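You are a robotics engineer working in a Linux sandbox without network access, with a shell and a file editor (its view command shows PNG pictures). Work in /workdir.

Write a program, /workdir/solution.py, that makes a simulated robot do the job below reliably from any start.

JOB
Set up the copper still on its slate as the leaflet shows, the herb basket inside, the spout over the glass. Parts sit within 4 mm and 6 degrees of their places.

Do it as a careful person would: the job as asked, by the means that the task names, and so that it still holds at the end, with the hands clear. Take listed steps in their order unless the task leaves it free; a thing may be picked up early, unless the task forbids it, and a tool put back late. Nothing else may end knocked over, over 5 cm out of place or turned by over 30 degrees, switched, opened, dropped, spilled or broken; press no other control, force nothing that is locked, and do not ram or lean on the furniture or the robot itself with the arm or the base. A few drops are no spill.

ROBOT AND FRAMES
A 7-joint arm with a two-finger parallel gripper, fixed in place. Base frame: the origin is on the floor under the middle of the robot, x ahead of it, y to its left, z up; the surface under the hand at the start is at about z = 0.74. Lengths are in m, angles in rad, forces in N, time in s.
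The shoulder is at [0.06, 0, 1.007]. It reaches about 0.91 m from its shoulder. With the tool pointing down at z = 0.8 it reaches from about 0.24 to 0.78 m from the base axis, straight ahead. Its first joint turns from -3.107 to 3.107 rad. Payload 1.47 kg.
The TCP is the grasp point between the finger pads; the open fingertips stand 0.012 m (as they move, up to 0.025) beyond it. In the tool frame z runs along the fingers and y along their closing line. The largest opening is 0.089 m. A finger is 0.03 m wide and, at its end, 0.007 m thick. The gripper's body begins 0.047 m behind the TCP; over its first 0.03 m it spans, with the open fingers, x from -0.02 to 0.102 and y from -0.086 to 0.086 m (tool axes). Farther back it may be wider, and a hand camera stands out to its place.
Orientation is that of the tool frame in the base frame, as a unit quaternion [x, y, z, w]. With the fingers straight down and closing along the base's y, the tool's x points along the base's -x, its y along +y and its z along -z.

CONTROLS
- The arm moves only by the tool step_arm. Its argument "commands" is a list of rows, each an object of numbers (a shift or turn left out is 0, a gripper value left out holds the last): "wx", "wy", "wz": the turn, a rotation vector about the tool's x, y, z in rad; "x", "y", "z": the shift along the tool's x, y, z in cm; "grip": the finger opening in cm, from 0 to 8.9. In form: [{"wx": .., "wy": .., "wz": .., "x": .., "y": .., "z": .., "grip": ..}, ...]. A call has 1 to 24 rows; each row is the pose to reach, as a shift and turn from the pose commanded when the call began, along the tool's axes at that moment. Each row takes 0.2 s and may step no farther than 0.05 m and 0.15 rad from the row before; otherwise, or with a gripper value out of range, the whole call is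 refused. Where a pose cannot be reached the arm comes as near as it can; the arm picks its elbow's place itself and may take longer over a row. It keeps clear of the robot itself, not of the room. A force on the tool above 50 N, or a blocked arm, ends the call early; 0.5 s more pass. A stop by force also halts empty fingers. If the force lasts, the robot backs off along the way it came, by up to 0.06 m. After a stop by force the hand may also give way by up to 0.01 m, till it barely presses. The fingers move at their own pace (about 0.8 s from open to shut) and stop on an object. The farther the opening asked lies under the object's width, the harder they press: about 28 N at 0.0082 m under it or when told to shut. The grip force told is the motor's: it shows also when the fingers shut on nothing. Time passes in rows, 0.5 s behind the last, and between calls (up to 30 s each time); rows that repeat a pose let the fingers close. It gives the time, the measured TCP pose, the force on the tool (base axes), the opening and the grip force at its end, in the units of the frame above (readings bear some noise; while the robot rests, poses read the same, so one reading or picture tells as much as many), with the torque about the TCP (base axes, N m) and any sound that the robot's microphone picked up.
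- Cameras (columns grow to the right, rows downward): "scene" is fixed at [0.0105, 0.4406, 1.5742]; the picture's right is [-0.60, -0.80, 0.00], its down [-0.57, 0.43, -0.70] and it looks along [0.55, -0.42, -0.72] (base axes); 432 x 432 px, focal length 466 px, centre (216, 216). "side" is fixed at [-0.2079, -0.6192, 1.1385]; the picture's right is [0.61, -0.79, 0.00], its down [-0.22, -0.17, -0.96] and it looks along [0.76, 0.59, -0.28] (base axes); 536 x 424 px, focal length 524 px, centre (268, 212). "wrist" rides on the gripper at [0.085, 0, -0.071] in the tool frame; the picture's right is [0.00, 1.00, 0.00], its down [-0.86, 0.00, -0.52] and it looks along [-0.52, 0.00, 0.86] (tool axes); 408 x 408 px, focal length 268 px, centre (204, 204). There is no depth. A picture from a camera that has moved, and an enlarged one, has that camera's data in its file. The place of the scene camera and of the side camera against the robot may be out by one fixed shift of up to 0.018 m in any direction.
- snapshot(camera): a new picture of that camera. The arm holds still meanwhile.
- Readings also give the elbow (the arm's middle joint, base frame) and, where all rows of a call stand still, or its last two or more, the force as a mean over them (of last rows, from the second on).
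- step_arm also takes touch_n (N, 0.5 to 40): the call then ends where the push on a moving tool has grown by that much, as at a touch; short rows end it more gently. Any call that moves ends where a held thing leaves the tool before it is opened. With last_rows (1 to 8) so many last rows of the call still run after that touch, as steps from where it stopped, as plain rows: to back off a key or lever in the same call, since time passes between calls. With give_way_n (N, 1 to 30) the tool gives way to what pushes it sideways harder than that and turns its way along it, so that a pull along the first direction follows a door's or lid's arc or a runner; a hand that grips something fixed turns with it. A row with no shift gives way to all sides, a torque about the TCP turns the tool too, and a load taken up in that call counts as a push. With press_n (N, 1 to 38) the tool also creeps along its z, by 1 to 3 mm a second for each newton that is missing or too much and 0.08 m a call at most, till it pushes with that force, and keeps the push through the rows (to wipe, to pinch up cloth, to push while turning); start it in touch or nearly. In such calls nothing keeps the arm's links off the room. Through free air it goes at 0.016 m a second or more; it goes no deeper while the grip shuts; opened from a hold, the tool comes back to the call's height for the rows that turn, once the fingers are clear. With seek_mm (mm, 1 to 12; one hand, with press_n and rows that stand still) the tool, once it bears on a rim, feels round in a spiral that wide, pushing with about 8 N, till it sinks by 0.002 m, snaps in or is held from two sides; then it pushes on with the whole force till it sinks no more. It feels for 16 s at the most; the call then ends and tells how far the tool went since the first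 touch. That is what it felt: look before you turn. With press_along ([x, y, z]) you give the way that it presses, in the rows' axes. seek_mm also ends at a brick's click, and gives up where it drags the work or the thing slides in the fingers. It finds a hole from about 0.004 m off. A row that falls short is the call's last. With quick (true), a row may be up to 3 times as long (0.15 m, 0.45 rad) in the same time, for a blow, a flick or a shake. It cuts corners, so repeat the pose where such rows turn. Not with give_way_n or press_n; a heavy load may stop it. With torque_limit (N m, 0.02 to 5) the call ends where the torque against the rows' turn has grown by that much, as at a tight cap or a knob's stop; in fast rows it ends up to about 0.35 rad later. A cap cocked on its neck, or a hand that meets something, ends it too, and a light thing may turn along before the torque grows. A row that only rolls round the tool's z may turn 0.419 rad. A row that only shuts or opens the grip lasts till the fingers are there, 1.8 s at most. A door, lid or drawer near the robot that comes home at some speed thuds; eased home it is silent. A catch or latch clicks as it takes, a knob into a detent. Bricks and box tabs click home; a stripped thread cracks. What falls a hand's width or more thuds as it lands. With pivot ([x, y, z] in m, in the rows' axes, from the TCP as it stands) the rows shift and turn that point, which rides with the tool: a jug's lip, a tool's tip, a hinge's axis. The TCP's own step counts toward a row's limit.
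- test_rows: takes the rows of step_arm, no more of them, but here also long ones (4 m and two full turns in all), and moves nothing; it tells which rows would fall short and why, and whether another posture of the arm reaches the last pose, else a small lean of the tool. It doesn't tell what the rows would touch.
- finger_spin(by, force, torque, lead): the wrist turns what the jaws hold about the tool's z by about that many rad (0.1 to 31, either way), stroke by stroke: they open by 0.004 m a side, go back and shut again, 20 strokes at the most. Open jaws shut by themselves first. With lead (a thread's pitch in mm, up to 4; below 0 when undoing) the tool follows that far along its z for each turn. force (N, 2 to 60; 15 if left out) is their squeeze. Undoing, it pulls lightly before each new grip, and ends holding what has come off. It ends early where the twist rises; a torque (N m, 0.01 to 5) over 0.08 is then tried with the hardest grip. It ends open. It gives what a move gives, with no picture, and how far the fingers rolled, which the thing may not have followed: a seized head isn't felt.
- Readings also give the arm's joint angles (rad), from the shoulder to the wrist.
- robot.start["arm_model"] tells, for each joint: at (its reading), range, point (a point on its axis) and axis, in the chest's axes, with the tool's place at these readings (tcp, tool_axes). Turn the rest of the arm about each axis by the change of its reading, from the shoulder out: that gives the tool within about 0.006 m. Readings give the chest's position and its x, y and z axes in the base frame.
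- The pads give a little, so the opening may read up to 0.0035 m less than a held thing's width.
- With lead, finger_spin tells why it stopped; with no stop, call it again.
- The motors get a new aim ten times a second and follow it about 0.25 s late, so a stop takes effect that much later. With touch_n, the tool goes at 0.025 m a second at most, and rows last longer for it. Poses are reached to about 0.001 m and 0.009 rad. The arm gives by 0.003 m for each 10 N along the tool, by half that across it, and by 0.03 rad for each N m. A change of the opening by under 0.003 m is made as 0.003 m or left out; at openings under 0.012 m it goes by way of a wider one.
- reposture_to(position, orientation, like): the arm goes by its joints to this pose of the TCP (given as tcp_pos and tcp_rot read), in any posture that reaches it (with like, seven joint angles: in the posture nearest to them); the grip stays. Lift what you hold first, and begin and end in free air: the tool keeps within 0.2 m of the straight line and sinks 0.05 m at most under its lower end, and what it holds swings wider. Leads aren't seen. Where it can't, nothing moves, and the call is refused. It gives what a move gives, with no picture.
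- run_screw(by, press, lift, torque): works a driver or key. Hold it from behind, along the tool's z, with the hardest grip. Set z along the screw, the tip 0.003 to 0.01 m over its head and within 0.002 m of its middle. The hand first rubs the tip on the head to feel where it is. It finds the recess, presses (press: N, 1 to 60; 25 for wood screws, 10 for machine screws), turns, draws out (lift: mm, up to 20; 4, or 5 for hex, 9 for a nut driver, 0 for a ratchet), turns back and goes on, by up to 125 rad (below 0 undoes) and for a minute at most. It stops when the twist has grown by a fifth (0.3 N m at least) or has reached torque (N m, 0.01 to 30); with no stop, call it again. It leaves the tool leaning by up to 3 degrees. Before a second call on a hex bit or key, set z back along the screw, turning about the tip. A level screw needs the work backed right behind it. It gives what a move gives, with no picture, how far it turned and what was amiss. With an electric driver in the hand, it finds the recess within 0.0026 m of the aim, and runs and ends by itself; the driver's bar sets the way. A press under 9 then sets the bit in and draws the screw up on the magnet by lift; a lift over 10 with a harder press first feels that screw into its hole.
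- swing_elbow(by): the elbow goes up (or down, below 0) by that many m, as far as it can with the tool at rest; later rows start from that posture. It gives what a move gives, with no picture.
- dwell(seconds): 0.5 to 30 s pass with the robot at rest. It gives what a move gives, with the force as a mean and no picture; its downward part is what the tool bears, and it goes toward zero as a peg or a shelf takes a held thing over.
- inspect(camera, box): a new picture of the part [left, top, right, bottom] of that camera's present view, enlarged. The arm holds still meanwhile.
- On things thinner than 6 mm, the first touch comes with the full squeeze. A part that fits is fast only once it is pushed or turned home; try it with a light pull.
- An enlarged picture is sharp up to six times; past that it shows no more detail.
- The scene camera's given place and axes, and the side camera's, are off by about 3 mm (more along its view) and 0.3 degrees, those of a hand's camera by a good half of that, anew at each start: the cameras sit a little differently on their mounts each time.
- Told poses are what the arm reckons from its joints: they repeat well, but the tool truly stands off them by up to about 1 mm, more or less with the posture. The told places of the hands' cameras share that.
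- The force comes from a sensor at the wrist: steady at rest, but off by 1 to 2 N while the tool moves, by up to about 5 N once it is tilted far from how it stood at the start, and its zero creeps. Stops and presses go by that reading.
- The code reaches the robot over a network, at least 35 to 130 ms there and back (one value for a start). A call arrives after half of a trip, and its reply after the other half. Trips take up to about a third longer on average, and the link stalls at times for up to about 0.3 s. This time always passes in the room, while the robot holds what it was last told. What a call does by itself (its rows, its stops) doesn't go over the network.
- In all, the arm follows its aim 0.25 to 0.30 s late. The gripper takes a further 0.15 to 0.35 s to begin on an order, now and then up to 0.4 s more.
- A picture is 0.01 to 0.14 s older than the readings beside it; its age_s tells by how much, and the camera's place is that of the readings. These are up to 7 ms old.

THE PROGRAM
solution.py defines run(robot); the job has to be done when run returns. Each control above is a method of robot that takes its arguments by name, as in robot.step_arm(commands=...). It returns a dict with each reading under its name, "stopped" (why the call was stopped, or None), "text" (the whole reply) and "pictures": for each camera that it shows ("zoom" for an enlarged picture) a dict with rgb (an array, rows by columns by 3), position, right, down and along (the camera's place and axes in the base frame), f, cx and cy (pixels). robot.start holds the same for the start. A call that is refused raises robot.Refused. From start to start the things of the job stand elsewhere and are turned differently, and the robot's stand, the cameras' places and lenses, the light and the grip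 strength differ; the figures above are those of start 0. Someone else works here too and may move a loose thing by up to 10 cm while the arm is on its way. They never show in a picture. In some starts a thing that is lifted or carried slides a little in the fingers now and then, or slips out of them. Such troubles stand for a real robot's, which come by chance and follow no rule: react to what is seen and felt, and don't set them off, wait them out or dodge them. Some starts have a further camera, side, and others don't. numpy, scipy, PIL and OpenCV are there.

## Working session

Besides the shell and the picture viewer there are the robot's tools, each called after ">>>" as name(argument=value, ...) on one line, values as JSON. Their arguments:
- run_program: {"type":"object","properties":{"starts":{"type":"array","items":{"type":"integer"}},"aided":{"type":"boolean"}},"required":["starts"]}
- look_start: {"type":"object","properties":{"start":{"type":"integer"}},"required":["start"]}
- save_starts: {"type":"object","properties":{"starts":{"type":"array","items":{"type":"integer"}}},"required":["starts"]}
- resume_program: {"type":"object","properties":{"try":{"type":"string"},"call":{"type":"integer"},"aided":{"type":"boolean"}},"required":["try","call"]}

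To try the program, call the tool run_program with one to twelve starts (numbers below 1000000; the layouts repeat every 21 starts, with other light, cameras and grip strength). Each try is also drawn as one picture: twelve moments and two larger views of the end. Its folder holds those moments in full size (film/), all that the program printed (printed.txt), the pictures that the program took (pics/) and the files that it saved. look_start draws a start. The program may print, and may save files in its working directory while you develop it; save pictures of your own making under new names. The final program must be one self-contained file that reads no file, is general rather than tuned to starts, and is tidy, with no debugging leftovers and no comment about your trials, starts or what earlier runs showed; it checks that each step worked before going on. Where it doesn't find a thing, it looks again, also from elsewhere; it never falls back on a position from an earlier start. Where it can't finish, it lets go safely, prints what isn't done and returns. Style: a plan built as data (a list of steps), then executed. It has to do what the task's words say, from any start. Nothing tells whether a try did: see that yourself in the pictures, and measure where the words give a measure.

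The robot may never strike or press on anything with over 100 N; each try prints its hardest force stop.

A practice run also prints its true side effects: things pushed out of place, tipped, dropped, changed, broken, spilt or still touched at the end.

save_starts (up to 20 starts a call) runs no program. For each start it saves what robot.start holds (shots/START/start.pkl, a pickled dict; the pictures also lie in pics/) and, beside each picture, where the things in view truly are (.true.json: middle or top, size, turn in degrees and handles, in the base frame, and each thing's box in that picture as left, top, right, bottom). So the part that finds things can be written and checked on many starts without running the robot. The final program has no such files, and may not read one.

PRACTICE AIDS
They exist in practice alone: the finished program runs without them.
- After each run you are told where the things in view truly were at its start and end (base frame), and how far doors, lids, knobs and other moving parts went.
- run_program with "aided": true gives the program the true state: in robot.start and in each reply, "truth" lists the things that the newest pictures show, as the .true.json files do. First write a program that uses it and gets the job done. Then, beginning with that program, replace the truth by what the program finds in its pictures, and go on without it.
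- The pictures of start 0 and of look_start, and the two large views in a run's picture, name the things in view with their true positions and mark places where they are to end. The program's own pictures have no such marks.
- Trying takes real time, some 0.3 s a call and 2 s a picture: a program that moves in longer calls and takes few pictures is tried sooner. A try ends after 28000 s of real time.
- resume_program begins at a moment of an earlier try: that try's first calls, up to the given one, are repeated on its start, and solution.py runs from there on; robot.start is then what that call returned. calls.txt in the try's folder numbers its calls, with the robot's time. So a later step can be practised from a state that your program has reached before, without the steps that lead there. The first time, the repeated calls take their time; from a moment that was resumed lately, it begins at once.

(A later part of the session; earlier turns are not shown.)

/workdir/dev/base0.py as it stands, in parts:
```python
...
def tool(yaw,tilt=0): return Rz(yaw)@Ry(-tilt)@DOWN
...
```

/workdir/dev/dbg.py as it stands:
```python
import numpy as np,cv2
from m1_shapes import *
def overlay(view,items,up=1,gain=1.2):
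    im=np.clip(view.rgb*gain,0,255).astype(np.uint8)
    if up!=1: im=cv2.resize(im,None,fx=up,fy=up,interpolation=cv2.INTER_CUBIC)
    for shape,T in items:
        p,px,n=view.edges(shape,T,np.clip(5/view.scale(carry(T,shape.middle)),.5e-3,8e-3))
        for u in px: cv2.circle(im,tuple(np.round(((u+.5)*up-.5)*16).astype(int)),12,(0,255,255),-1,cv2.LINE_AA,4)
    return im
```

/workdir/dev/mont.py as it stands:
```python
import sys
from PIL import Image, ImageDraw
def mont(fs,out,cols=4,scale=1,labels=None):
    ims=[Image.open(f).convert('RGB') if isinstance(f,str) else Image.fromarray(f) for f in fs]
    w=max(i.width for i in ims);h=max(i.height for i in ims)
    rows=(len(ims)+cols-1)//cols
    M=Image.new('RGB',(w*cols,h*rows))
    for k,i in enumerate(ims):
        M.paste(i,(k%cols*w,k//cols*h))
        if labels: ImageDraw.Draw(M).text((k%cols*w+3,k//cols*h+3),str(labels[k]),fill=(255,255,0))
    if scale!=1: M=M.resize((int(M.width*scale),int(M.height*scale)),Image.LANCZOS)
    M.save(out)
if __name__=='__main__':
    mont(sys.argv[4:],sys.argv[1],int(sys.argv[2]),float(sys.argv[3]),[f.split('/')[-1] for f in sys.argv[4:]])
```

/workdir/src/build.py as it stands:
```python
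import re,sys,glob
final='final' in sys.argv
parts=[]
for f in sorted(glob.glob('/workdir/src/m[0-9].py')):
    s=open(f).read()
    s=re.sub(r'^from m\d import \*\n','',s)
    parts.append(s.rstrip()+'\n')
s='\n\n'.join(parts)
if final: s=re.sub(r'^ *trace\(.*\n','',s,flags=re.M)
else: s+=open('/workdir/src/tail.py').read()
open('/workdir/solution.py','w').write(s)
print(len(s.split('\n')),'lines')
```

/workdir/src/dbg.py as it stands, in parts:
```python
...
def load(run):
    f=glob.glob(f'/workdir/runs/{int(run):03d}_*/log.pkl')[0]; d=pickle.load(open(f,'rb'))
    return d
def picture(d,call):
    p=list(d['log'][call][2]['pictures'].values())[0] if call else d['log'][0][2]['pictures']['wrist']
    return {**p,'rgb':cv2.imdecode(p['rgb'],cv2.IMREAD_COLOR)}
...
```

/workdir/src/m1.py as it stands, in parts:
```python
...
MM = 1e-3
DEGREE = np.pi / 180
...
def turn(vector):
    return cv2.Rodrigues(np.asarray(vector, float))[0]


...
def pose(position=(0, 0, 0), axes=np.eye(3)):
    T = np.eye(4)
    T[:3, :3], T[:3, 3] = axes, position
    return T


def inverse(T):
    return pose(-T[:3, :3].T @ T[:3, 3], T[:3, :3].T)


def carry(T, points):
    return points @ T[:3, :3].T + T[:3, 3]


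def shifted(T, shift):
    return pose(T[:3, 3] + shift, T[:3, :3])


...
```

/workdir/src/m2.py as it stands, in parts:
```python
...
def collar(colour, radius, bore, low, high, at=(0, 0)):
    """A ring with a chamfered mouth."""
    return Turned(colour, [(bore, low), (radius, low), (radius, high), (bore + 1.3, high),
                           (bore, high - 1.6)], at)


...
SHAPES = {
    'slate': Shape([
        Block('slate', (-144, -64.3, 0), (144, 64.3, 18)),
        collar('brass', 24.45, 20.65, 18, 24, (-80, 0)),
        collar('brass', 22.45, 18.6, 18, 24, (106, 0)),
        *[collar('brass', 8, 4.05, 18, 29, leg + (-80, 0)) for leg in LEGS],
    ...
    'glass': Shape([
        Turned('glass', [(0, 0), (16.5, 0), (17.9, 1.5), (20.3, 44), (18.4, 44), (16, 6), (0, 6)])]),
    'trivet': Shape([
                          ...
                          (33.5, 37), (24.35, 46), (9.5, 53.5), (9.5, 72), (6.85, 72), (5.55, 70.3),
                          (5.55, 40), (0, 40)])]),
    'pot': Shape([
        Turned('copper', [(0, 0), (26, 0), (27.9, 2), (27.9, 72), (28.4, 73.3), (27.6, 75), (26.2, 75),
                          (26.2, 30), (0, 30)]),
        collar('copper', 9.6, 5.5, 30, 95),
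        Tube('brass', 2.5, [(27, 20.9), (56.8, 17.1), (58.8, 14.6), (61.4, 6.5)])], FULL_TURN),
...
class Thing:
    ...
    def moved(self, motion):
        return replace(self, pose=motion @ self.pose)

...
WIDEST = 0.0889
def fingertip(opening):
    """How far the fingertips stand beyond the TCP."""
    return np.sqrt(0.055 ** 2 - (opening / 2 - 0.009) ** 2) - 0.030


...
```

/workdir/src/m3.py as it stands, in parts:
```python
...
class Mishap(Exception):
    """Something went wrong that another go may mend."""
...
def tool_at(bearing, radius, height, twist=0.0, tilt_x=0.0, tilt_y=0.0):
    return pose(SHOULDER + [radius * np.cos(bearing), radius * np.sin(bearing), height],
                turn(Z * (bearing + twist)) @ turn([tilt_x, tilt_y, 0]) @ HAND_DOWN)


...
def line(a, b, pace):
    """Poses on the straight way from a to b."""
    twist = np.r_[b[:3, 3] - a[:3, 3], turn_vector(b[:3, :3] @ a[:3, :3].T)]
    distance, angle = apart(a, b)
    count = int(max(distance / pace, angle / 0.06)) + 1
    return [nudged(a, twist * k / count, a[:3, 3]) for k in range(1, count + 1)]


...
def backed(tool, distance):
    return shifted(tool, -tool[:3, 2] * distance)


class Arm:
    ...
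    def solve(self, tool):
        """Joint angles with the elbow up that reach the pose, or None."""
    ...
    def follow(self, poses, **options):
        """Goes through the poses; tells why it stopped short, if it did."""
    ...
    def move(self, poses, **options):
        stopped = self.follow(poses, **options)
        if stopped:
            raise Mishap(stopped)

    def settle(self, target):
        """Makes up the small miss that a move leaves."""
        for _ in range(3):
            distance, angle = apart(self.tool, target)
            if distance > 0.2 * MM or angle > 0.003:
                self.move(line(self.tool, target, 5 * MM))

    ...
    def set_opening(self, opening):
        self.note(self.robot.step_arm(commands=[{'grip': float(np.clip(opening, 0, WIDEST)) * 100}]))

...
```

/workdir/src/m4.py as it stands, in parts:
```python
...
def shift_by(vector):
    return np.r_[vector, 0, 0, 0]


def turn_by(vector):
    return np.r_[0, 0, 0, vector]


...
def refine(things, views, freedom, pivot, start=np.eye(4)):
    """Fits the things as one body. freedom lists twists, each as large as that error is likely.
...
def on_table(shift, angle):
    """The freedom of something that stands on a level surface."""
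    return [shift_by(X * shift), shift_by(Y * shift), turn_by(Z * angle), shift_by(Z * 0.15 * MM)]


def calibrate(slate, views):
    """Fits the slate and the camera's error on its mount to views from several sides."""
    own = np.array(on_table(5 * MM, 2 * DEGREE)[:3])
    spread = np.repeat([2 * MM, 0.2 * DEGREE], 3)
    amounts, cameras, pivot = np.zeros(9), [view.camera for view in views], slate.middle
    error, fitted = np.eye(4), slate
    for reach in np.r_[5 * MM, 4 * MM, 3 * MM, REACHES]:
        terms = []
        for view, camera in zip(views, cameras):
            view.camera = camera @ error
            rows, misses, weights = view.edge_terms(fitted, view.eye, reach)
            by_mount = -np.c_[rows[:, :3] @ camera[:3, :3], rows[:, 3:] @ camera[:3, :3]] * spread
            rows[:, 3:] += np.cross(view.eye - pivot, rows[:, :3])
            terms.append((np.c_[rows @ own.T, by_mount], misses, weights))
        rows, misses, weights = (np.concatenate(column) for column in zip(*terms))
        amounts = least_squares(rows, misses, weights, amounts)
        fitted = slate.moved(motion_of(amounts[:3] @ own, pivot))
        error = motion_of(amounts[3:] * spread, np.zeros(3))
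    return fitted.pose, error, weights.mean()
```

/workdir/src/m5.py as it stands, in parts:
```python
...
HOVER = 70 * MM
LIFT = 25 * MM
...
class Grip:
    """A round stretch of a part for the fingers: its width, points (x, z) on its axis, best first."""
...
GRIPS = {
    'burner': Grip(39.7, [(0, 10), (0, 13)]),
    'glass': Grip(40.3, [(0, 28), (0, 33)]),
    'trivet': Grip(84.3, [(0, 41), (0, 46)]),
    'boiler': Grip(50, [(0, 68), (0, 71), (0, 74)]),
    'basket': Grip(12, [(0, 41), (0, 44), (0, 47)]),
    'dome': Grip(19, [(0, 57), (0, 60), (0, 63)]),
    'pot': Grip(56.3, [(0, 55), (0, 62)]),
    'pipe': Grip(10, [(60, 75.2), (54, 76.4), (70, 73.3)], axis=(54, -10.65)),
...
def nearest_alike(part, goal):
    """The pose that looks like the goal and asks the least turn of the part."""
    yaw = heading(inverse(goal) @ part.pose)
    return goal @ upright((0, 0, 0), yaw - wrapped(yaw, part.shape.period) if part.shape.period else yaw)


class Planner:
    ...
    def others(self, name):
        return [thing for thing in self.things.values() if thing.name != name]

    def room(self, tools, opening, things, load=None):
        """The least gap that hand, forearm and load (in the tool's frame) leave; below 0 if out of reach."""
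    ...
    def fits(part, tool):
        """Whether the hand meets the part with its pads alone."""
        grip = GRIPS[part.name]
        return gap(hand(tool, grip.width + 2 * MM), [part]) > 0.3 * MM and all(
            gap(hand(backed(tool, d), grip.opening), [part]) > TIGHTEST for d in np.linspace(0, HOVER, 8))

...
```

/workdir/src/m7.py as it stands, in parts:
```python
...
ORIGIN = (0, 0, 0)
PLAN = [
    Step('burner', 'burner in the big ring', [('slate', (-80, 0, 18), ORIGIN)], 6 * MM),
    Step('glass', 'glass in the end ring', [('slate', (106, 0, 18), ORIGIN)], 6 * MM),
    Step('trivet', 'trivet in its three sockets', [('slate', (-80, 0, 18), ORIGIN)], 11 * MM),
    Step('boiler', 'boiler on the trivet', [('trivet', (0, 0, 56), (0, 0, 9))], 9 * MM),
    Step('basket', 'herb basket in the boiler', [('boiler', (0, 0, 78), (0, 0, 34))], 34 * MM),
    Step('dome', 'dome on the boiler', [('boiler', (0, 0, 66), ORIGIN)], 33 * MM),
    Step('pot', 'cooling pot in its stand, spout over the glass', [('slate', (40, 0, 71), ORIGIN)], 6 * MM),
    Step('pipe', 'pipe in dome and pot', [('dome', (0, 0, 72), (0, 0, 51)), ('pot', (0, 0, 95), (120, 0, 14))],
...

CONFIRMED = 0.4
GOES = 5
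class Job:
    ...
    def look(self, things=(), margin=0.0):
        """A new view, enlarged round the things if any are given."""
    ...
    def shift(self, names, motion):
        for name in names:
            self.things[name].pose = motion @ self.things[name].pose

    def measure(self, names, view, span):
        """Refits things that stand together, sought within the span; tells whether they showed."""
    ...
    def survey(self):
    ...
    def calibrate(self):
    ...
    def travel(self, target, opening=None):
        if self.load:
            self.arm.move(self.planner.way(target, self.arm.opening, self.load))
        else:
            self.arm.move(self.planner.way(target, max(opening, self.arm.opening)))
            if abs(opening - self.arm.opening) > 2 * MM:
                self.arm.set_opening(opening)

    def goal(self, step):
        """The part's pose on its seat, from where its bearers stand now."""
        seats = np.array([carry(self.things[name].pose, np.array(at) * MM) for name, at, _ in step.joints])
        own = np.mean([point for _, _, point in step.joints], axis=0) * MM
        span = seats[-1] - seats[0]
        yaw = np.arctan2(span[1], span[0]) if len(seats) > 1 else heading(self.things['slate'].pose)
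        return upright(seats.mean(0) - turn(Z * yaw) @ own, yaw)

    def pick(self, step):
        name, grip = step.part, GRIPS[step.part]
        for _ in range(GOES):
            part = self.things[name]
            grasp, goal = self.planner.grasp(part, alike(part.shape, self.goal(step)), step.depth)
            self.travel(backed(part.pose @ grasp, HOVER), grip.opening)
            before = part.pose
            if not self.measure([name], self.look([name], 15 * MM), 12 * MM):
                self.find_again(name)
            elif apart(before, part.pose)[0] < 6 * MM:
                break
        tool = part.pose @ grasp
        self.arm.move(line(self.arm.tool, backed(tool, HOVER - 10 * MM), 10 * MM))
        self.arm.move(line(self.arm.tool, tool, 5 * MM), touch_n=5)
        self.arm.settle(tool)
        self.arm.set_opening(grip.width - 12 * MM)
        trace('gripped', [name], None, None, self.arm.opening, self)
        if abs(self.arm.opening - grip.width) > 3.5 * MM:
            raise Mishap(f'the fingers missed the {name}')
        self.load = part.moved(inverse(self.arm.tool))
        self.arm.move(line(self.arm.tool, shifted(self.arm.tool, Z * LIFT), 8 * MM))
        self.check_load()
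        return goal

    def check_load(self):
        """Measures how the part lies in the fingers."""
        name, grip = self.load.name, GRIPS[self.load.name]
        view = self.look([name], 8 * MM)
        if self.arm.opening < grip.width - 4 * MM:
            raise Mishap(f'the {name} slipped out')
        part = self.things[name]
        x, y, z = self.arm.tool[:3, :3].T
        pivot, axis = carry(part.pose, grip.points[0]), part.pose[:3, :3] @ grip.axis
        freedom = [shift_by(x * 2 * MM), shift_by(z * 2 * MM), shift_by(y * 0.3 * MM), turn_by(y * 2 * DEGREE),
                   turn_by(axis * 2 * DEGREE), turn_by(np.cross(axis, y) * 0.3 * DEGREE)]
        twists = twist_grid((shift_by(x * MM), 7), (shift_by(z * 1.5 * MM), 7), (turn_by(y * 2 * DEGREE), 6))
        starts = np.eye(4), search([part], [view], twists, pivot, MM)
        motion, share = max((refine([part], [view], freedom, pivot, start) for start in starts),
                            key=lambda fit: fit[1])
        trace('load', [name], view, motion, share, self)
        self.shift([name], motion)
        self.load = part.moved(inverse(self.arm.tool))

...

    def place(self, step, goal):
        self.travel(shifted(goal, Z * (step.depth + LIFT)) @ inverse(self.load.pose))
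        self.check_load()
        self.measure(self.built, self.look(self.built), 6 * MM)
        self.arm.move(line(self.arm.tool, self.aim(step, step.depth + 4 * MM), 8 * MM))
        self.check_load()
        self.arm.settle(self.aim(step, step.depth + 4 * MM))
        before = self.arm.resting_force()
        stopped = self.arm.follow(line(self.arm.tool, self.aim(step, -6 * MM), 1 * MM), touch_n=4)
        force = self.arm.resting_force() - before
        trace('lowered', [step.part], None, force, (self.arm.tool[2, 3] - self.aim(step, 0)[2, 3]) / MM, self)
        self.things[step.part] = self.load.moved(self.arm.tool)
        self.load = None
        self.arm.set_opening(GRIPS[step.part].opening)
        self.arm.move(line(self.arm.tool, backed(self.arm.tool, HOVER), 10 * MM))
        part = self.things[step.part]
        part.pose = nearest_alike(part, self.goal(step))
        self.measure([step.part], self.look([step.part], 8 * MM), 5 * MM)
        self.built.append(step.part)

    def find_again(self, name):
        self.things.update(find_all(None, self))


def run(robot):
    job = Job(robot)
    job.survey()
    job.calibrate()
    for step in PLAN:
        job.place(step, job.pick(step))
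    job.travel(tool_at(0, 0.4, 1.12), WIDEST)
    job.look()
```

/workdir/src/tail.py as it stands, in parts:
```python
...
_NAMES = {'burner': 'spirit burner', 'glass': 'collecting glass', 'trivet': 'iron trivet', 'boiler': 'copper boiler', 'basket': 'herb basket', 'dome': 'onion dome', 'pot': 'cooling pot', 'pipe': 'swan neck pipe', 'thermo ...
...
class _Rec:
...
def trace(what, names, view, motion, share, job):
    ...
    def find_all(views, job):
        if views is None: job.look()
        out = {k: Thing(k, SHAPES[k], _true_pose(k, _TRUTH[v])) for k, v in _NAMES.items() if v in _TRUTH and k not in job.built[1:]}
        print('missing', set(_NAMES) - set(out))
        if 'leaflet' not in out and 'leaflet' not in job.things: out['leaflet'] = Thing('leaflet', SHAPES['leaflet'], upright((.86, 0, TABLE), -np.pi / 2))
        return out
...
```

View /workdir/pics/m.png

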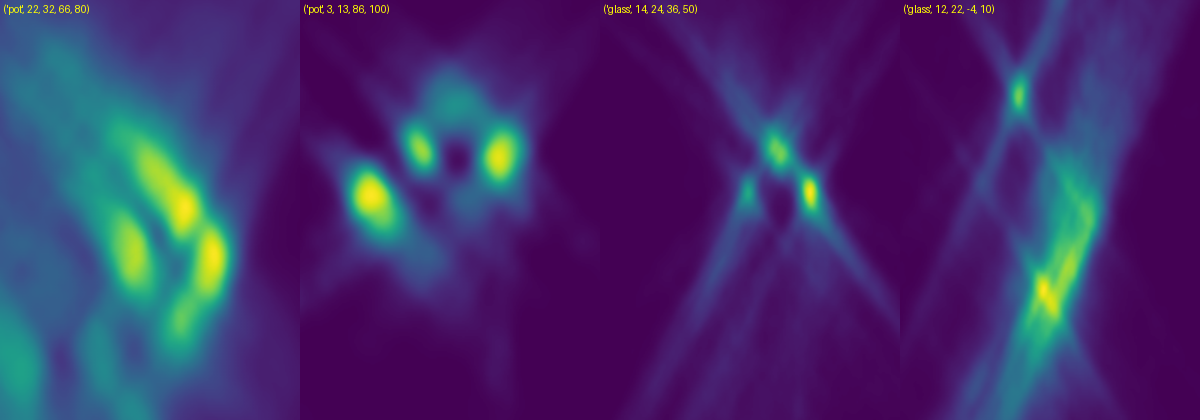

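```bash
cd /workdir/src; python - <<'EOF'
s=open('m2.py').read()
s=s.replace("""[(0, 0), (16.5, 0), (17.9, 1.5), (20.3, 44), (18.4, 44), (16, 6), (0, 6)])]),""",
"""[(0, 0), (16.6, 0), (18.1, 2.3), (19.9, 42.2), (21, 43.2), (20, 44.3), (18.9, 43.2),
                         (16, 6.3), (0, 6.3)])]),""")
s=s.replace("""(27.9, 72), (28.4, 73.3), (27.6, 75), (26.2, 75),
                          (26.2, 30), (0, 30)]),
        collar('copper', 9.6, 5.5, 30, 95),""","""(27.9, 70), (29.1, 71.5), (28, 73), (26.5, 71.5),
                          (0, 71.5)]),
        collar('copper', 9.6, 5.5, 60, 95),""")
s=s.replace("(5.55, 40), (0, 40)","(5.55, 22), (0, 22)")
open('m2.py','w').write(s)
s=open('m4.py').read()
s=s.replace("turn_by(Z * angle), shift_by(Z * 0.15 * MM)]","turn_by(Z * angle)]").replace("on_table(5 * MM, 2 * DEGREE)[:3]","on_table(5 * MM, 2 * DEGREE)")
open('m4.py','w').write(s)
s=open('m5.py').read()
s=s.replace("Grip(40.3,","Grip(41.2,").replace("Grip(56.3,","Grip(57.4,")
open('m5.py','w').write(s)
s=open('m7.py').read()
s=s.replace("[('trivet', (0, 0, 56), (0, 0, 9))], 9 * MM","[('trivet', (0, 0, 56), (0, 0, 12))], 12 * MM").replace("(40, 0, 71), ORIGIN)], 6 * MM","(40, 0, 68), ORIGIN)], 9 * MM")
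s=s.replace("CONFIRMED = 0.4","CONFIRMED = 0.33")
s=s[:s.index("    def place(self, step, goal):")]+'''    def place(self, step, goal):
        self.travel(shifted(goal, Z * (step.depth + LIFT)) @ inverse(self.load.pose))
        self.measure(self.built, self.look(self.built), 6 * MM)
        self.check_load()
        for _ in range(3):
            self.arm.move(line(self.arm.tool, self.aim(step, step.depth + 4 * MM), 8 * MM))
            view = self.check_load()
            for name, at, _ in step.joints:
                bearer = self.things[name]
                motion, share = refine([bearer], [view], on_table(0.5 * MM, 0.1 * DEGREE), carry(bearer.pose, np.array(at) * MM))
                trace('measure', [name], view, motion, share, self)
                if share > CONFIRMED:
                    self.shift([name], motion)
            self.arm.settle(self.aim(step, step.depth + 4 * MM))
            stopped = self.arm.follow(line(self.arm.tool, self.aim(step, -3 * MM), 1 * MM), touch_n=4)
            short = self.arm.tool[2, 3] - self.aim(step, 0)[2, 3]
            trace('lowered', [step.part], None, stopped, short / MM, self)
            if short < 2.5 * MM:
                break
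        else:
            raise Mishap('jammed')
        self.things[step.part] = self.load.moved(self.arm.tool)
        self.load = None
        self.arm.set_opening(GRIPS[step.part].opening)
        self.arm.move(line(self.arm.tool, backed(self.arm.tool, HOVER), 10 * MM))
        part = self.things[step.part]
        part.pose = nearest_alike(part, self.goal(step))
        self.measure([step.part], self.look([step.part], 8 * MM), 5 * MM)
        self.built.append(step.part)

    def find_again(self, name):
        self.things.update(find_all(None, self))


def run(robot):
    job = Job(robot)
    job.survey()
    job.calibrate()
    for step in PLAN:
        for _ in range(3):
            try:
                job.place(step, job.pick(step))
                break
            except Mishap as mishap:
                print('MISHAP', step.part, mishap, job.arm.tool[:3, 3], job.arm.opening)
                if job.load and job.arm.opening > GRIPS[step.part].width - 4 * MM:
                    return
                job.load = None
                job.look()
                job.arm.move(line(job.arm.tool, shifted(job.arm.tool, Z * 0.08), 20 * MM))
                job.arm.set_opening(WIDEST)
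                job.look()
                print(_TRUTH[_NAMES[step.part]])
                if _TRUTH[_NAMES[step.part]]['tilt'] > 10:
                    return
                job.find_again(step.part)
    job.travel(tool_at(0, 0.4, 1.12), WIDEST)
    job.look()
'''
s=s.replace("""        self.load = part.moved(inverse(self.arm.tool))

    def aim""","""        self.load = part.moved(inverse(self.arm.tool))
        return view

    def aim""")
s=s.replace("view = self.look([name], 8 * MM)\n        if self.arm.opening","view = self.look([name], 12 * MM)\n        if self.arm.opening")
open('m7.py','w').write(s)
s=open('tail.py').read()
s=s.replace("        print('missing', set(_NAMES) - set(out))\n","        if views: print('missing', set(_NAMES) - set(out))\n        if not views: out = {k: v for k, v in out.items() if k not in job.built}\n")
open('tail.py','w').write(s)
EOF
python build.py
```

```text
1165 lines
```

>>> run_program(starts=[0,1,2,3], aided=true)

```text
start 0: the program ran to its end; ended at 455 s after 322 calls; force stops 0; side effects: none; picture: runs/009_start0/film.png
truly, at the start (base frame, m): spirit burner middle [0.679, -0.042, 0.759], turned 141.0 degrees; collecting glass middle [0.654, 0.032, 0.762], turned 6.0 degrees; iron trivet middle [0.549, 0.267, 0.768], turned -89.0 degrees; copper boiler middle [0.712, 0.326, 0.779], turned 48.0 degrees; herb basket middle [0.686, 0.181, 0.767], turned 105.0 degrees; onion dome middle [0.459, -0.399, 0.776], turned -54.0 degrees; cooling pot middle [0.357, 0.009, 0.787], turned 173.0 degrees; swan neck pipe middle [0.716, -0.198, 0.803], turned -87.0 degrees; thermometer middle [0.598, -0.389, 0.756], turned 26.0 degrees; slate still base middle [0.55, 0.0, 0.778], turned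 -90.0 degrees; pipe holder middle [0.717, -0.223, 0.774], turned -87.0 degrees
truly, at the end (base frame, m): spirit burner middle [0.549, 0.08, 0.777], turned 179.0 degrees; collecting glass middle [0.55, -0.106, 0.78], turned -60.0 degrees; iron trivet middle [0.553, 0.08, 0.786], turned -90.0 degrees; copper boiler middle [0.55, 0.08, 0.841], turned 30.0 degrees; herb basket middle [0.55, 0.08, 0.873], turned 105.0 degrees; onion dome middle [0.55, 0.08, 0.904], turned 0.0 degrees; cooling pot middle [0.549, -0.059, 0.855], turned -93.0 degrees; swan neck pipe middle [0.549, 0.02, 0.936], turned -90.0 degrees; thermometer middle [0.549, 0.08, 0.98], turned -90.0 degrees; slate still base middle [0.55, 0.0, 0.778], turned -90.0 degrees
s was asked; the commanded pose now lies on the row's line, as far along as the tool got
257 measure   pot          0.67 d [-0.01 -0.27  0.  ] r [0.   0.   1.12] err [-0.09  0.88  0.  ] yaw 4.1 tilt 0.0/0
262 measure   pipe         0.83 d [-0.75 -0.27  0.  ] r [0.  0.  0.4] err [-0.75 -0.27  0.  ] yaw 0.4 tilt 0.0/0
268 gripped   pipe         10.10 station [-16.47   0.68   0.85 -70.53   0.16  -0.  ]
271 load      pipe         0.78 d [0.64 0.15 0.18] r [-0.55  0.58  0.24] err [-1.43 -0.83 -0.67] yaw 0.2 tilt 0.9/1
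274 measure   slate+       0.76 d [-0.09  0.34  0.  ] r [0.   0.   0.03] err [-0.25  0.46  0.  ] yaw 0.1 tilt 0.0/0
276 load      pipe         0.72 d [ 0.68  0.1  -0.34] r [-0.1   0.03  0.01] err [-0.08 -0.72  0.85] yaw -0.2 tilt 0.2/1
279 load      pipe         0.75 d [0.   0.26 0.11] r [-0.26  0.14 -0.01] err [-0.42 -0.55  2.11] yaw -0.3 tilt 0.1/1
279 measure   dome         0.66 d [-0.42 -0.34  0.  ] r [ 0.  0. -0.] err [-0.06 -0.11  0.  ] yaw 0.0 tilt 0.0/0
279 measure   pot          0.82 d [-0.26 -0.66  0.  ] r [0. 0. 0.] err [-0.42  0.56  0.  ] yaw 4.2 tilt 0.0/0
283 lowered   pipe         1.17 stopped in row 21: the force on the tool changed by as much as was asked; the commanded pose now lies on the row's line, as far along as the tool got
287 measure   pipe         0.80 d [-0.02 -0.03  0.  ] r [ 0.    0.   -0.08] err [ 0.92 -0.32  0.  ] yaw -0.3 tilt 0.0/0
291 measure   thermometer  0.73 d [0.11 0.15 0.  ] r [ 0.    0.   -0.06] err [0.11 0.15 0.  ] yaw -0.1 tilt 0.0/0
297 gripped   thermometer  29.90 station [-35.9    0.66   0.79  46.92   0.07  -0.47]
300 load      thermometer  0.82 d [ 0.19 -0.18  0.22] r [ 0.18 -0.07 -0.04] err [-0.04  0.17 -0.62] yaw -0.0 tilt 0.2/1
304 measure   slate+       0.74 d [0.28 0.19 0.  ] r [0.   0.   0.33] err [0.03 0.65 0.  ] yaw 0.4 tilt 0.0/0
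306 load      thermometer  0.77 d [-0.   -0.08  0.02] r [0.14 0.03 0.02] err [-0.54  0.19 -0.64] yaw 0.4 tilt 0.1/1
309 load      thermometer  0.79 d [ 0.   -0.04 -0.01] r [ 0.08 -0.01  0.03] err [ 0.1  -0.32 -0.12] yaw 0.4 tilt 0.2/1
309 measure   pipe         0.80 d [-0.3  -0.06  0.  ] r [ 0.  0. -0.] err [ 0.44 -0.19  0.  ] yaw 0.1 tilt 0.0/0
314 lowered   thermometer  -0.42 stopped in row 1: the force on the tool changed by as much as was asked; the commanded pose now lies on the row's line, as far along as the tool got
318 measure   thermometer  0.81 d [-0.06 -0.08  0.  ] r [ 0.    0.   -0.11] err [ 0.38 -0.26  0.  ] yaw 0.3 tilt 0.0/0
calls 323 cpu 34 sim 455

start 1: the program ran to its end; ended at 98 s after 63 calls; force stops 0; side effects: none; picture: runs/009_start1/film.png
truly, at the start (base frame, m): spirit burner middle [0.385, -0.156, 0.759], turned 162.0 degrees; collecting glass middle [0.831, -0.298, 0.762], turned -94.0 degrees; iron trivet middle [0.514, 0.179, 0.768], turned -115.0 degrees; copper boiler middle [0.676, 0.166, 0.779], turned -100.0 degrees; herb basket middle [0.663, 0.391, 0.767], turned 77.0 degrees; onion dome middle [0.699, -0.54, 0.776], turned -146.0 degrees; cooling pot middle [0.692, -0.111, 0.787], turned -110.0 degrees; swan neck pipe middle [0.644, -0.307, 0.803], turned -97.0 degrees; thermometer middle [0.48, -0.408, 0.756], turned 75.0 degrees; slate still base middle [0.55, -0.05, 0.778], turned -90.0 degrees
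truly, at the end (base frame, m): spirit burner middle [0.549, 0.03, 0.777], turned -149.0 degrees; collecting glass middle [0.831, -0.298, 0.762], turned -94.0 degrees; iron trivet middle [0.514, 0.179, 0.768], turned -115.0 degrees; copper boiler middle [0.676, 0.166, 0.779], turned -100.0 degrees; herb basket middle [0.663, 0.391, 0.767], turned 77.0 degrees; onion dome middle [0.699, -0.54, 0.776], turned -146.0 degrees; cooling pot middle [0.692, -0.111, 0.787], turned -110.0 degrees; swan neck pipe middle [0.644, -0.307, 0.803], turned -97.0 degrees; thermometer middle [0.48, -0.408, 0.756], turned 75.0 degrees; slate still base middle [0.55, -0.05, 0.778], turned -90.0 degrees; copper still leaflet middle [0.859, -0.048, 0.873], turned -89.0 degrees; pipe holder middle [0.641, -0.332, 0.774], turned -97.0 degrees
missing set()
 24 measure   slate        0.61 d [-1.15  2.6   0.  ] r [ 0.    0.   -0.28] err [-1.15  2.6   0.  ] yaw -0.3 tilt 0.0/0
 27 measure   slate        0.64 d [-0.03 -2.49  0.  ] r [0.   0.   0.47] err [-1.19  0.11  0.  ] yaw 0.2 tilt 0.0/0
 30 measure   slate        0.67 d [ 2.58 -0.18  0.  ] r [ 0.    0.   -0.08] err [ 1.4  -0.07  0.  ] yaw 0.1 tilt 0.0/0
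 33 measure   slate        0.61 d [1.34 1.41 0.  ] r [0.   0.   0.13] err [2.73 1.34 0.  ] yaw 0.2 tilt 0.0/0
 33 calibrate slate        0.85 [-2.1  -0.49  3.47] [ 0.03  0.08 -0.23]
 38 measure   burner       0.81 d [0.93 0.41 0.  ] r [ 0.  0. -0.] err [0.93 0.41 0.  ] yaw 0.0 tilt 0.0/0
 44 gripped   burner       39.60 station [-25.67   0.36   0.78  -7.44  -0.25   0.04]
 47 load      burner       0.85 d [0.4  0.75 0.32] r [ 0.17 -0.17  0.28] err [ 1.76 -0.14  0.08] yaw 0.0 tilt 0.2/0
 50 measure   slate        0.75 d [0.95 0.25 0.  ] r [0.   0.   0.14] err [1.45 0.88 0.  ] yaw 0.5 tilt 0.0/0
 52 load      burner       0.85 d [-0.04  0.07 -0.04] r [-0.04 -0.07 -0.  ] err [1.51 1.28 1.22] yaw -0.0 tilt 0.1/0
 55 load      burner       0.87 d [ 0.11 -0.01 -0.1 ] r [ 0.    0.04 -0.  ] err [1.61 1.62 1.32] yaw 0.0 tilt 0.1/0
 55 measure   slate        0.83 d [0.15 0.17 0.  ] r [0.   0.   0.03] err [1.6  1.05 0.  ] yaw 0.5 tilt 0.0/0
 59 lowered   burner       0.82 stopped in row 13: the force on the tool changed by as much as was asked; the commanded pose now lies on the row's line, as far along as the tool got
 63 measure   burner       0.78 d [-0.98 -0.36  0.  ] r [0. 0. 0.] err [0.89 0.69 0.  ] yaw 0.0 tilt 0.0/0
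Traceback (most recent call last):
  File "solution.py", line 1160, in run
    try: _run(_Rec(robot))
         ~~~~^^^^^^^^^^^^^
  File "solution.py", line 1095, in run
    job.place(step, job.pick(step))
                    ~~~~~~~~^^^^^^
  File "solution.py", line 1009, in pick
    grasp, goal = self.planner.grasp(part, alike(part.shape, self.goal(step)), step.depth)
    ^^^^^^^^^^^
TypeError: cannot unpack non-iterable NoneType object

calls 64 cpu 14 sim 98

start 2: the program ran to its end; ended at 483 s after 334 calls; force stops 0; side effects: none; picture: runs/009_start2/film.png
truly, at the start (base frame, m): spirit burner middle [0.404, 0.17, 0.759], turned -25.0 degrees; collecting glass middle [0.677, 0.245, 0.762], turned 145.0 degrees; iron trivet middle [0.481, 0.544, 0.768], turned 100.0 degrees; copper boiler middle [0.638, 0.388, 0.779], turned -90.0 degrees; herb basket middle [0.381, 0.42, 0.767], turned -37.0 degrees; onion dome middle [0.308, 0.068, 0.776], turned 75.0 degrees; cooling pot middle [0.572, -0.098, 0.787], turned -169.0 degrees; swan neck pipe middle [0.665, -0.126, 0.803], turned -89.0 degrees; thermometer middle [0.704, -0.154, 0.756], turned 179.0 degrees; slate still base middle [0.55, 0.15, 0.778], turned -90.0 degrees; pipe holder middle [0.666, -0.151, 0.774], turned -89.0 degrees
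truly, at the end (base frame, m): spirit burner middle [0.55, 0.23, 0.777], turned -30.0 degrees; collecting glass middle [0.55, 0.044, 0.78], turned -180.0 degrees; iron trivet middle [0.549, 0.234, 0.786], turned 30.0 degrees; copper boiler middle [0.551, 0.231, 0.841], turned -91.0 degrees; herb basket middle [0.552, 0.232, 0.873], turned -56.0 degrees; onion dome middle [0.552, 0.23, 0.904], turned 90.0 degrees; cooling pot middle [0.549, 0.092, 0.855], turned -92.0 degrees; swan neck pipe middle [0.551, 0.17, 0.936], turned -91.0 degrees; thermometer middle [0.552, 0.23, 0.98], turned -92.0 degrees; slate still base middle [0.55, 0.15, 0.778], turned -90.0 degrees; pipe holder middle [0.666, -0.151, 0.774], turned -89.0 degrees
s much as was asked; the commanded pose now lies on the row's line, as far along as the tool got
269 measure   pot          0.70 d [-0.25  0.29  0.  ] r [0.   0.   1.67] err [0.65 0.68 0.  ] yaw 3.8 tilt 0.0/0
274 measure   pipe         0.80 d [ 0.76 -0.2   0.  ] r [0.  0.  0.1] err [ 0.76 -0.2   0.  ] yaw 0.1 tilt 0.0/0
280 gripped   pipe         9.90 station [-11.36   0.62   0.85 -77.5    0.41   0.24]
283 load      pipe         0.74 d [ 0.04  0.13 -0.26] r [-0.22 -0.06 -0.04] err [-0.43 -0.25  0.86] yaw 0.1 tilt 0.4/1
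286 measure   slate+       0.72 d [ 0.77 -0.03  0.  ] r [ 0.    0.   -0.16] err [1.19 0.35 0.  ] yaw 0.0 tilt 0.0/0
288 load      pipe         0.78 d [ 0.25 -0.07 -0.25] r [ 0.01 -0.14  0.01] err [-0.26 -0.39  1.  ] yaw 0.2 tilt 0.1/1
291 load      pipe         0.78 d [1.04 0.58 0.97] r [-0.39  2.01 -0.19] err [-0.56 -1.14 -0.84] yaw 0.4 tilt 1.9/0
291 measure   dome         0.64 d [-0.48 -0.19  0.  ] r [0. 0. 0.] err [ 0.87 -1.28  0.  ] yaw -0.0 tilt 0.0/0
291 measure   pot          0.81 d [-0.51 -0.56  0.  ] r [ 0.  0. -0.] err [0.81 0.09 0.  ] yaw 3.7 tilt 0.0/0
295 lowered   pipe         1.19 stopped in row 21: the force on the tool changed by as much as was asked; the commanded pose now lies on the row's line, as far along as the tool got
299 measure   pipe         0.76 d [ 0.48 -0.62  0.  ] r [ 0.    0.   -0.03] err [ 0.29 -0.21  0.  ] yaw 0.3 tilt 0.0/0
303 measure   thermometer  0.81 d [0.28 0.46 0.  ] r [0.   0.   0.23] err [0.28 0.46 0.  ] yaw 0.2 tilt 0.0/0
309 gripped   thermometer  30.10 station [-13.39   0.66   0.79  -2.6   -0.31  -0.27]
312 load      thermometer  0.83 d [ 0.53 -0.1   0.03] r [-0.    0.26 -0.14] err [ 1.43 -0.47  0.48] yaw 0.5 tilt 0.1/0
316 measure   slate+       0.68 d [-0.51  0.13  0.  ] r [ 0.    0.   -0.17] err [0.67 0.48 0.  ] yaw -0.2 tilt 0.0/0
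318 load      thermometer  0.83 d [ 0.18 -0.    0.6 ] r [-0.02 -0.16  1.37] err [ 0.48  0.36 -0.12] yaw 2.5 tilt 0.2/0
321 load      thermometer  0.86 d [-0.11 -0.01  0.06] r [-0.02 -0.12  0.8 ] err [ 0.19  0.73 -0.49] yaw 2.2 tilt 0.2/0
321 measure   pipe         0.74 d [0.21 0.82 0.  ] r [0.   0.   0.13] err [0.22 0.74 0.  ] yaw 0.3 tilt 0.0/0
326 lowered   thermometer  0.11 stopped in row 2: the force on the tool changed by as much as was asked; the commanded pose now lies on the row's line, as far along as the tool got
330 measure   thermometer  0.79 d [ 0.12 -0.02  0.  ] r [ 0.    0.   -1.06] err [0.39 0.71 0.  ] yaw 0.8 tilt 0.0/0
calls 335 cpu 42 sim 482

start 3: the program ran to its end; ended at 94 s after 71 calls; force stops 0; side effects: hs burner is still touched; picture: runs/009_start3/film.png
truly, at the start (base frame, m): spirit burner middle [0.696, 0.203, 0.759], turned 155.0 degrees; collecting glass middle [0.566, -0.296, 0.762], turned 84.0 degrees; iron trivet middle [0.429, 0.422, 0.768], turned -102.0 degrees; copper boiler middle [0.721, 0.479, 0.779], turned -116.0 degrees; herb basket middle [0.617, 0.34, 0.767], turned -151.0 degrees; onion dome middle [0.49, -0.188, 0.776], turned 178.0 degrees; cooling pot middle [0.35, 0.012, 0.787], turned -79.0 degrees; swan neck pipe middle [0.67, -0.052, 0.803], turned -95.0 degrees; thermometer middle [0.586, -0.094, 0.756], turned -91.0 degrees
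truly, at the end (base frame, m): spirit burner middle [0.544, 0.18, 0.782], turned 163.0 degrees; collecting glass middle [0.566, -0.296, 0.762], turned 84.0 degrees; iron trivet middle [0.429, 0.422, 0.768], turned -102.0 degrees; copper boiler middle [0.721, 0.479, 0.779], turned -116.0 degrees; herb basket middle [0.617, 0.34, 0.767], turned -151.0 degrees; onion dome middle [0.49, -0.188, 0.776], turned 178.0 degrees; cooling pot middle [0.35, 0.012, 0.787], turned -79.0 degrees; swan neck pipe middle [0.67, -0.052, 0.803], turned -95.0 degrees; thermometer middle [0.586, -0.094, 0.756], turned -91.0 degrees; slate still base middle [0.55, 0.1, 0.778], turned -90.0 degrees; pipe holder middle [0.668, -0.077, 0.774], turned -95.0 degrees; copper still leaflet middle [0.851, 0.03, 0.873], turned -91.0 degrees
missing set()
 23 measure   slate        0.73 d [ 2.38 -1.88  0.  ] r [ 0.    0.   -0.04] err [ 2.38 -1.88  0.  ] yaw -0.0 tilt 0.0/0
 26 measure   slate        0.69 d [0.15 3.77 0.  ] r [0.   0.   0.06] err [2.53 1.89 0.  ] yaw 0.0 tilt 0.0/0
 29 measure   slate        0.69 d [-4.02  1.2   0.  ] r [ 0.    0.   -0.12] err [-1.49  3.09  0.  ] yaw -0.1 tilt 0.0/0
 32 measure   slate        0.70 d [-2.12 -2.84  0.  ] r [0.   0.   0.03] err [-3.6   0.25  0.  ] yaw -0.1 tilt 0.0/0
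 32 calibrate slate        0.51 [-0.94 -3.26 -0.34] [-0.78  0.3   0.23]
 36 measure   burner       0.62 d [1.27 3.12 0.  ] r [ 0.  0. -0.] err [1.27 3.12 0.  ] yaw 0.0 tilt 0.0/0
 42 gripped   burner       40.00 station [17.96  0.67  0.78  2.07  0.    0.  ]
 45 load      burner       0.35 d [ 6.26  0.06 -8.71] r [ -0.11 -11.47  -0.49] err [8.77 2.71 8.81] yaw 0.0 tilt 11.5/0
 48 measure   slate        0.67 d [3.17 3.28 0.  ] r [0.   0.   0.05] err [0.7  3.23 0.  ] yaw -0.0 tilt 0.0/0
 50 load      burner       0.39 d [ 1.01 -0.05 -0.73] r [-0.05  0.77 -0.01] err [ 9.76  4.76 16.97] yaw 0.0 tilt 0.7/11
 53 load      burner       0.49 d [ 0.82 -0.18 -0.3 ] r [ 0.03  0.7  -0.09] err [ 9.76  5.43 13.66] yaw -0.0 tilt 1.6/5
 53 measure   slate        0.60 d [0.41 0.46 0.  ] r [0.   0.   0.01] err [1.11 3.69 0.  ] yaw -0.0 tilt 0.0/0
 57 lowered   burner       7.70 stopped in row 8: the force on the tool changed by as much as was asked; the commanded pose now lies on the row's line, as far along as the tool got
 60 load      burner       0.43 d [ 0.8  -0.03 -0.66] r [-0.12 -0.47 -0.1 ] err [ 6.76  3.53 10.37] yaw 0.0 tilt 0.6/13
 60 measure   slate        0.61 d [0.02 0.2  0.  ] r [0.   0.   0.01] err [1.12 3.89 0.  ] yaw -0.0 tilt 0.0/0
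 64 lowered   burner       8.91 stopped in row 5: the force on the tool changed by as much as was asked; the commanded pose now lies on the row's line, as far along as the tool got
 67 load      burner       0.43 d [ 0.81 -0.12 -0.43] r [-0.08  0.41 -0.06] err [ 6.66  4.4  10.24] yaw 0.0 tilt 0.7/12
 67 measure   slate        0.63 d [-0.21 -0.12  0.  ] r [0.   0.   0.01] err [0.91 3.77 0.  ] yaw -0.0 tilt 0.0/0
 71 lowered   burner       10.67 stopped in row 4: the force on the tool changed by as much as was asked; the commanded pose now lies on the row's line, as far along as the tool got
MISHAP burner jammed [0.54 0.18 0.79] 0.0404
calls 72 cpu 10 sim 94
```

```bash
cd /workdir/src; python - <<'EOF'
s=open('dbg.py').read()
s=s.replace("""    f=glob.glob(f'/workdir/runs/{int(run):03d}_*/log.pkl')[0]""","""    a,b=str(run).split('_'); f=f'/workdir/runs/{int(a):03d}_start{b}/log.pkl'""")
open('dbg.py','w').write(s)
EOF
python dbg.py 9_3 23 26 29 32 36 45
```

```text
(no output)
```

View /workdir/pics/m.png

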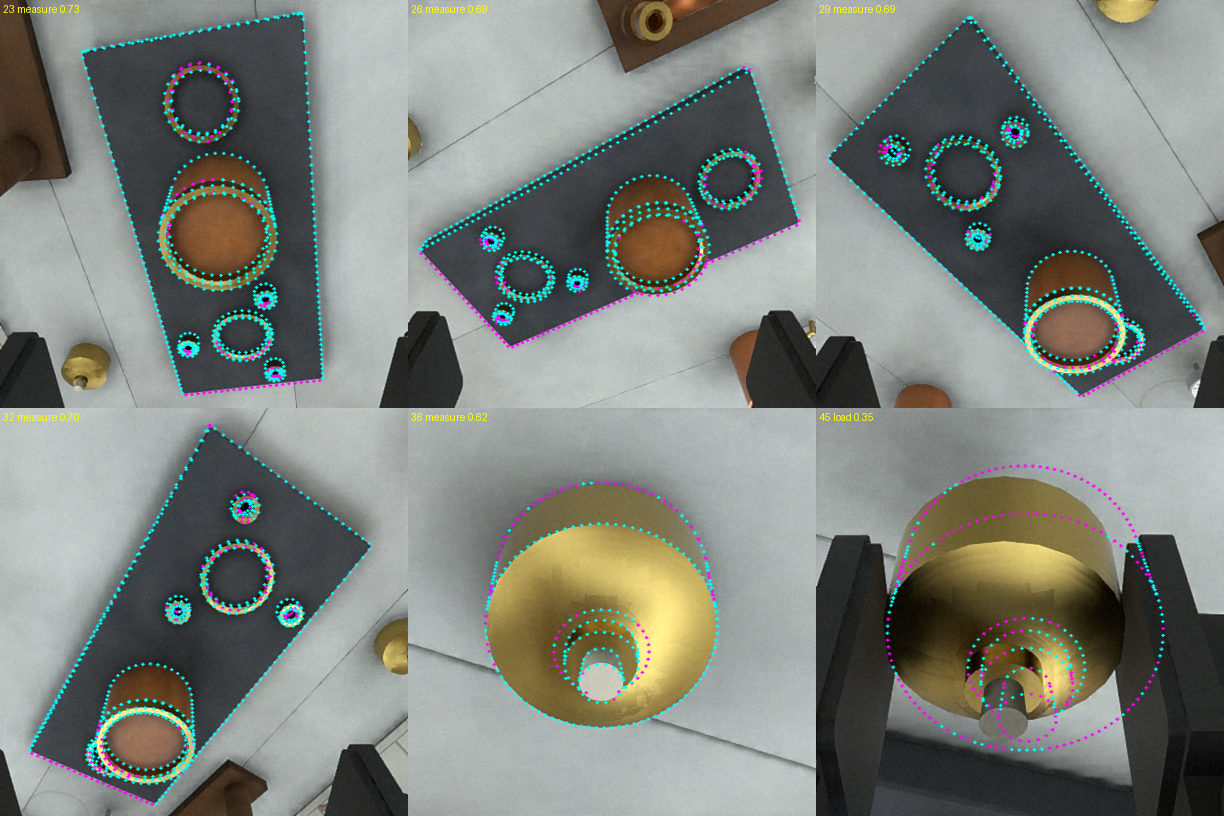

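```bash
cd /workdir/src; cat > t_g1.py <<'EOF'
from dbg import *
d=load('9_1'); t=d['trace'][-1]
class R: pass
r=R(); r.start={**d['log'][0][2]}; r.start['pictures']={'wrist':picture(d,0)}
job=Job(r); job.things.update({k:Thing(k,SHAPES[k],T.copy()) for k,T in t['poses'].items()})
P=job.planner; part=job.things['glass']; g=GRIPS['glass']; D=[DEGREE,1,1,DEGREE,DEGREE,DEGREE]
print(job.things['leaflet'].pose[:3,3])
rows=[]
axis=Z
for az in range(-60,90,5):
  for tilt in range(20,70,5):
   for h in (28,33,38):
    y=turn(Z*az*DEGREE)@(-Y); z=turn(y*tilt*DEGREE)@(-Z); x=np.cross(y,z)
    tool=pose(carry(part.pose,Z*h*MM)-x*20*MM*(axis@x)*(axis@z)-z*(fingertip(g.width)-10*MM*(axis@x)**2),np.c_[x,y,z])
    if job.arm.solve(tool) is None or not P.fits(part,tool): continue
    o=P.others('glass')
    rows.append((P.room([backed(tool,k) for k in np.linspace(0,HOVER,8)],.053,o)/MM,P.room([backed(tool,k) for k in np.linspace(0,HOVER,8)],.047,o)/MM,P.room([tool],.041,o)/MM,P.room([shifted(tool,Z*.025)],.041,o)/MM,az,tilt,h))
for x in sorted(rows,reverse=True)[:15]: print(np.array(x))
for k,th in job.things.items(): print(k,th.pose[:3,3])
EOF
python t_g1.py; python dbg.py 9_1 3 6 9 12 15 18; cat ../runs/009_start1/calls.txt | head -24 | tr '\n' ';'
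```

```text
[ 0.86 -0.05  0.74]
[ 6.73  5.97  5.25  8.33 25.   55.   28.  ]
[ 5.27  8.09  8.11  6.92 25.   55.   33.  ]
[ 4.79  6.92  6.92  6.9  25.   60.   38.  ]
[ 4.79  7.79  9.71  6.9  25.   55.   38.  ]
[ 4.21  7.21  6.53  6.78 20.   55.   38.  ]
[ 4.21  4.9   4.26  7.1  20.   55.   33.  ]
[ 4.    6.23  5.5   6.12 20.   50.   38.  ]
[ 3.93  3.02  2.29  7.1  20.   50.   33.  ]
[ 3.58  2.66  1.93  7.55 20.   55.   28.  ]
[ 3.29  4.12  3.39  6.12 15.   55.   38.  ]
[ 3.2  3.2  3.2  7.1 20.  60.  38. ]
[ 2.81  1.9   1.17  7.1  20.   45.   33.  ]
[ 2.76  3.34  2.79  5.73 20.   45.   38.  ]
[ 2.69  1.77  1.04  7.15 20.   50.   28.  ]
[ 2.49  2.49  2.49  7.16 25.   60.   33.  ]
burner [0.55 0.03 0.76]
glass [ 0.83 -0.3   0.74]
trivet [0.51 0.18 0.74]
boiler [0.68 0.17 0.74]
basket [0.66 0.39 0.74]
dome [ 0.7  -0.54  0.74]
pot [ 0.7  -0.09  0.74]
pipe [ 0.65 -0.25  0.76]
thermometer [ 0.48 -0.41  0.74]
slate [ 0.55 -0.05  0.74]
holder [ 0.65 -0.25  0.74]
leaflet [ 0.86 -0.05  0.74]
1 0.8 s step_arm;2 4.2 s reposture_to;3 5.1 s step_arm;4 6.2 s dwell;5 6.3 s snapshot;6 8.2 s step_arm;7 9.3 s dwell;8 9.4 s snapshot;9 11.3 s step_arm;10 12.4 s dwell;11 12.6 s snapshot;12 14.4 s step_arm;13 15.6 s dwell;14 15.7 s snapshot;15 17.6 s step_arm;16 18.7 s dwell;17 18.8 s snapshot;18 20.6 s step_arm;19 21.8 s dwell;20 21.9 s snapshot;21 27.4 s step_arm;22 29.9 s step_arm;23 31.0 s dwell;24 31.1 s inspect;Traceback (most recent call last):
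  File "/workdir/src/dbg.py", line 25, in <module>
    if not ts: ims.append(picture(d,c)['rgb']); lab.append(str(c)); continue
                          ~~~~~~~^^^^^
  File "/workdir/src/dbg.py", line 8, in picture
    p=list(d['log'][call][2]['pictures'].values())[0] if call else d['log'][0][2]['pictures']['wrist']
      ~~~~~~~~~~~~~~~~~~~~~~~~~~~~~~~~~~~~~~~~~~~~^^^
IndexError: list index out of range
```

```bash
cd /workdir/src; cat > t_sv.py <<'EOF'
from dbg import *
ims=[]
for r in sys.argv[1:]:
    d=load(r); ims+=[picture(d,i)['rgb'] for i,l in enumerate(d['log']) if l[0]=='snapshot'][:6]
mont(ims,'../pics/m.png',4 if len(ims)>6 else 3)
EOF
python t_sv.py 9_1 9_3
```

```text
(no output)
```

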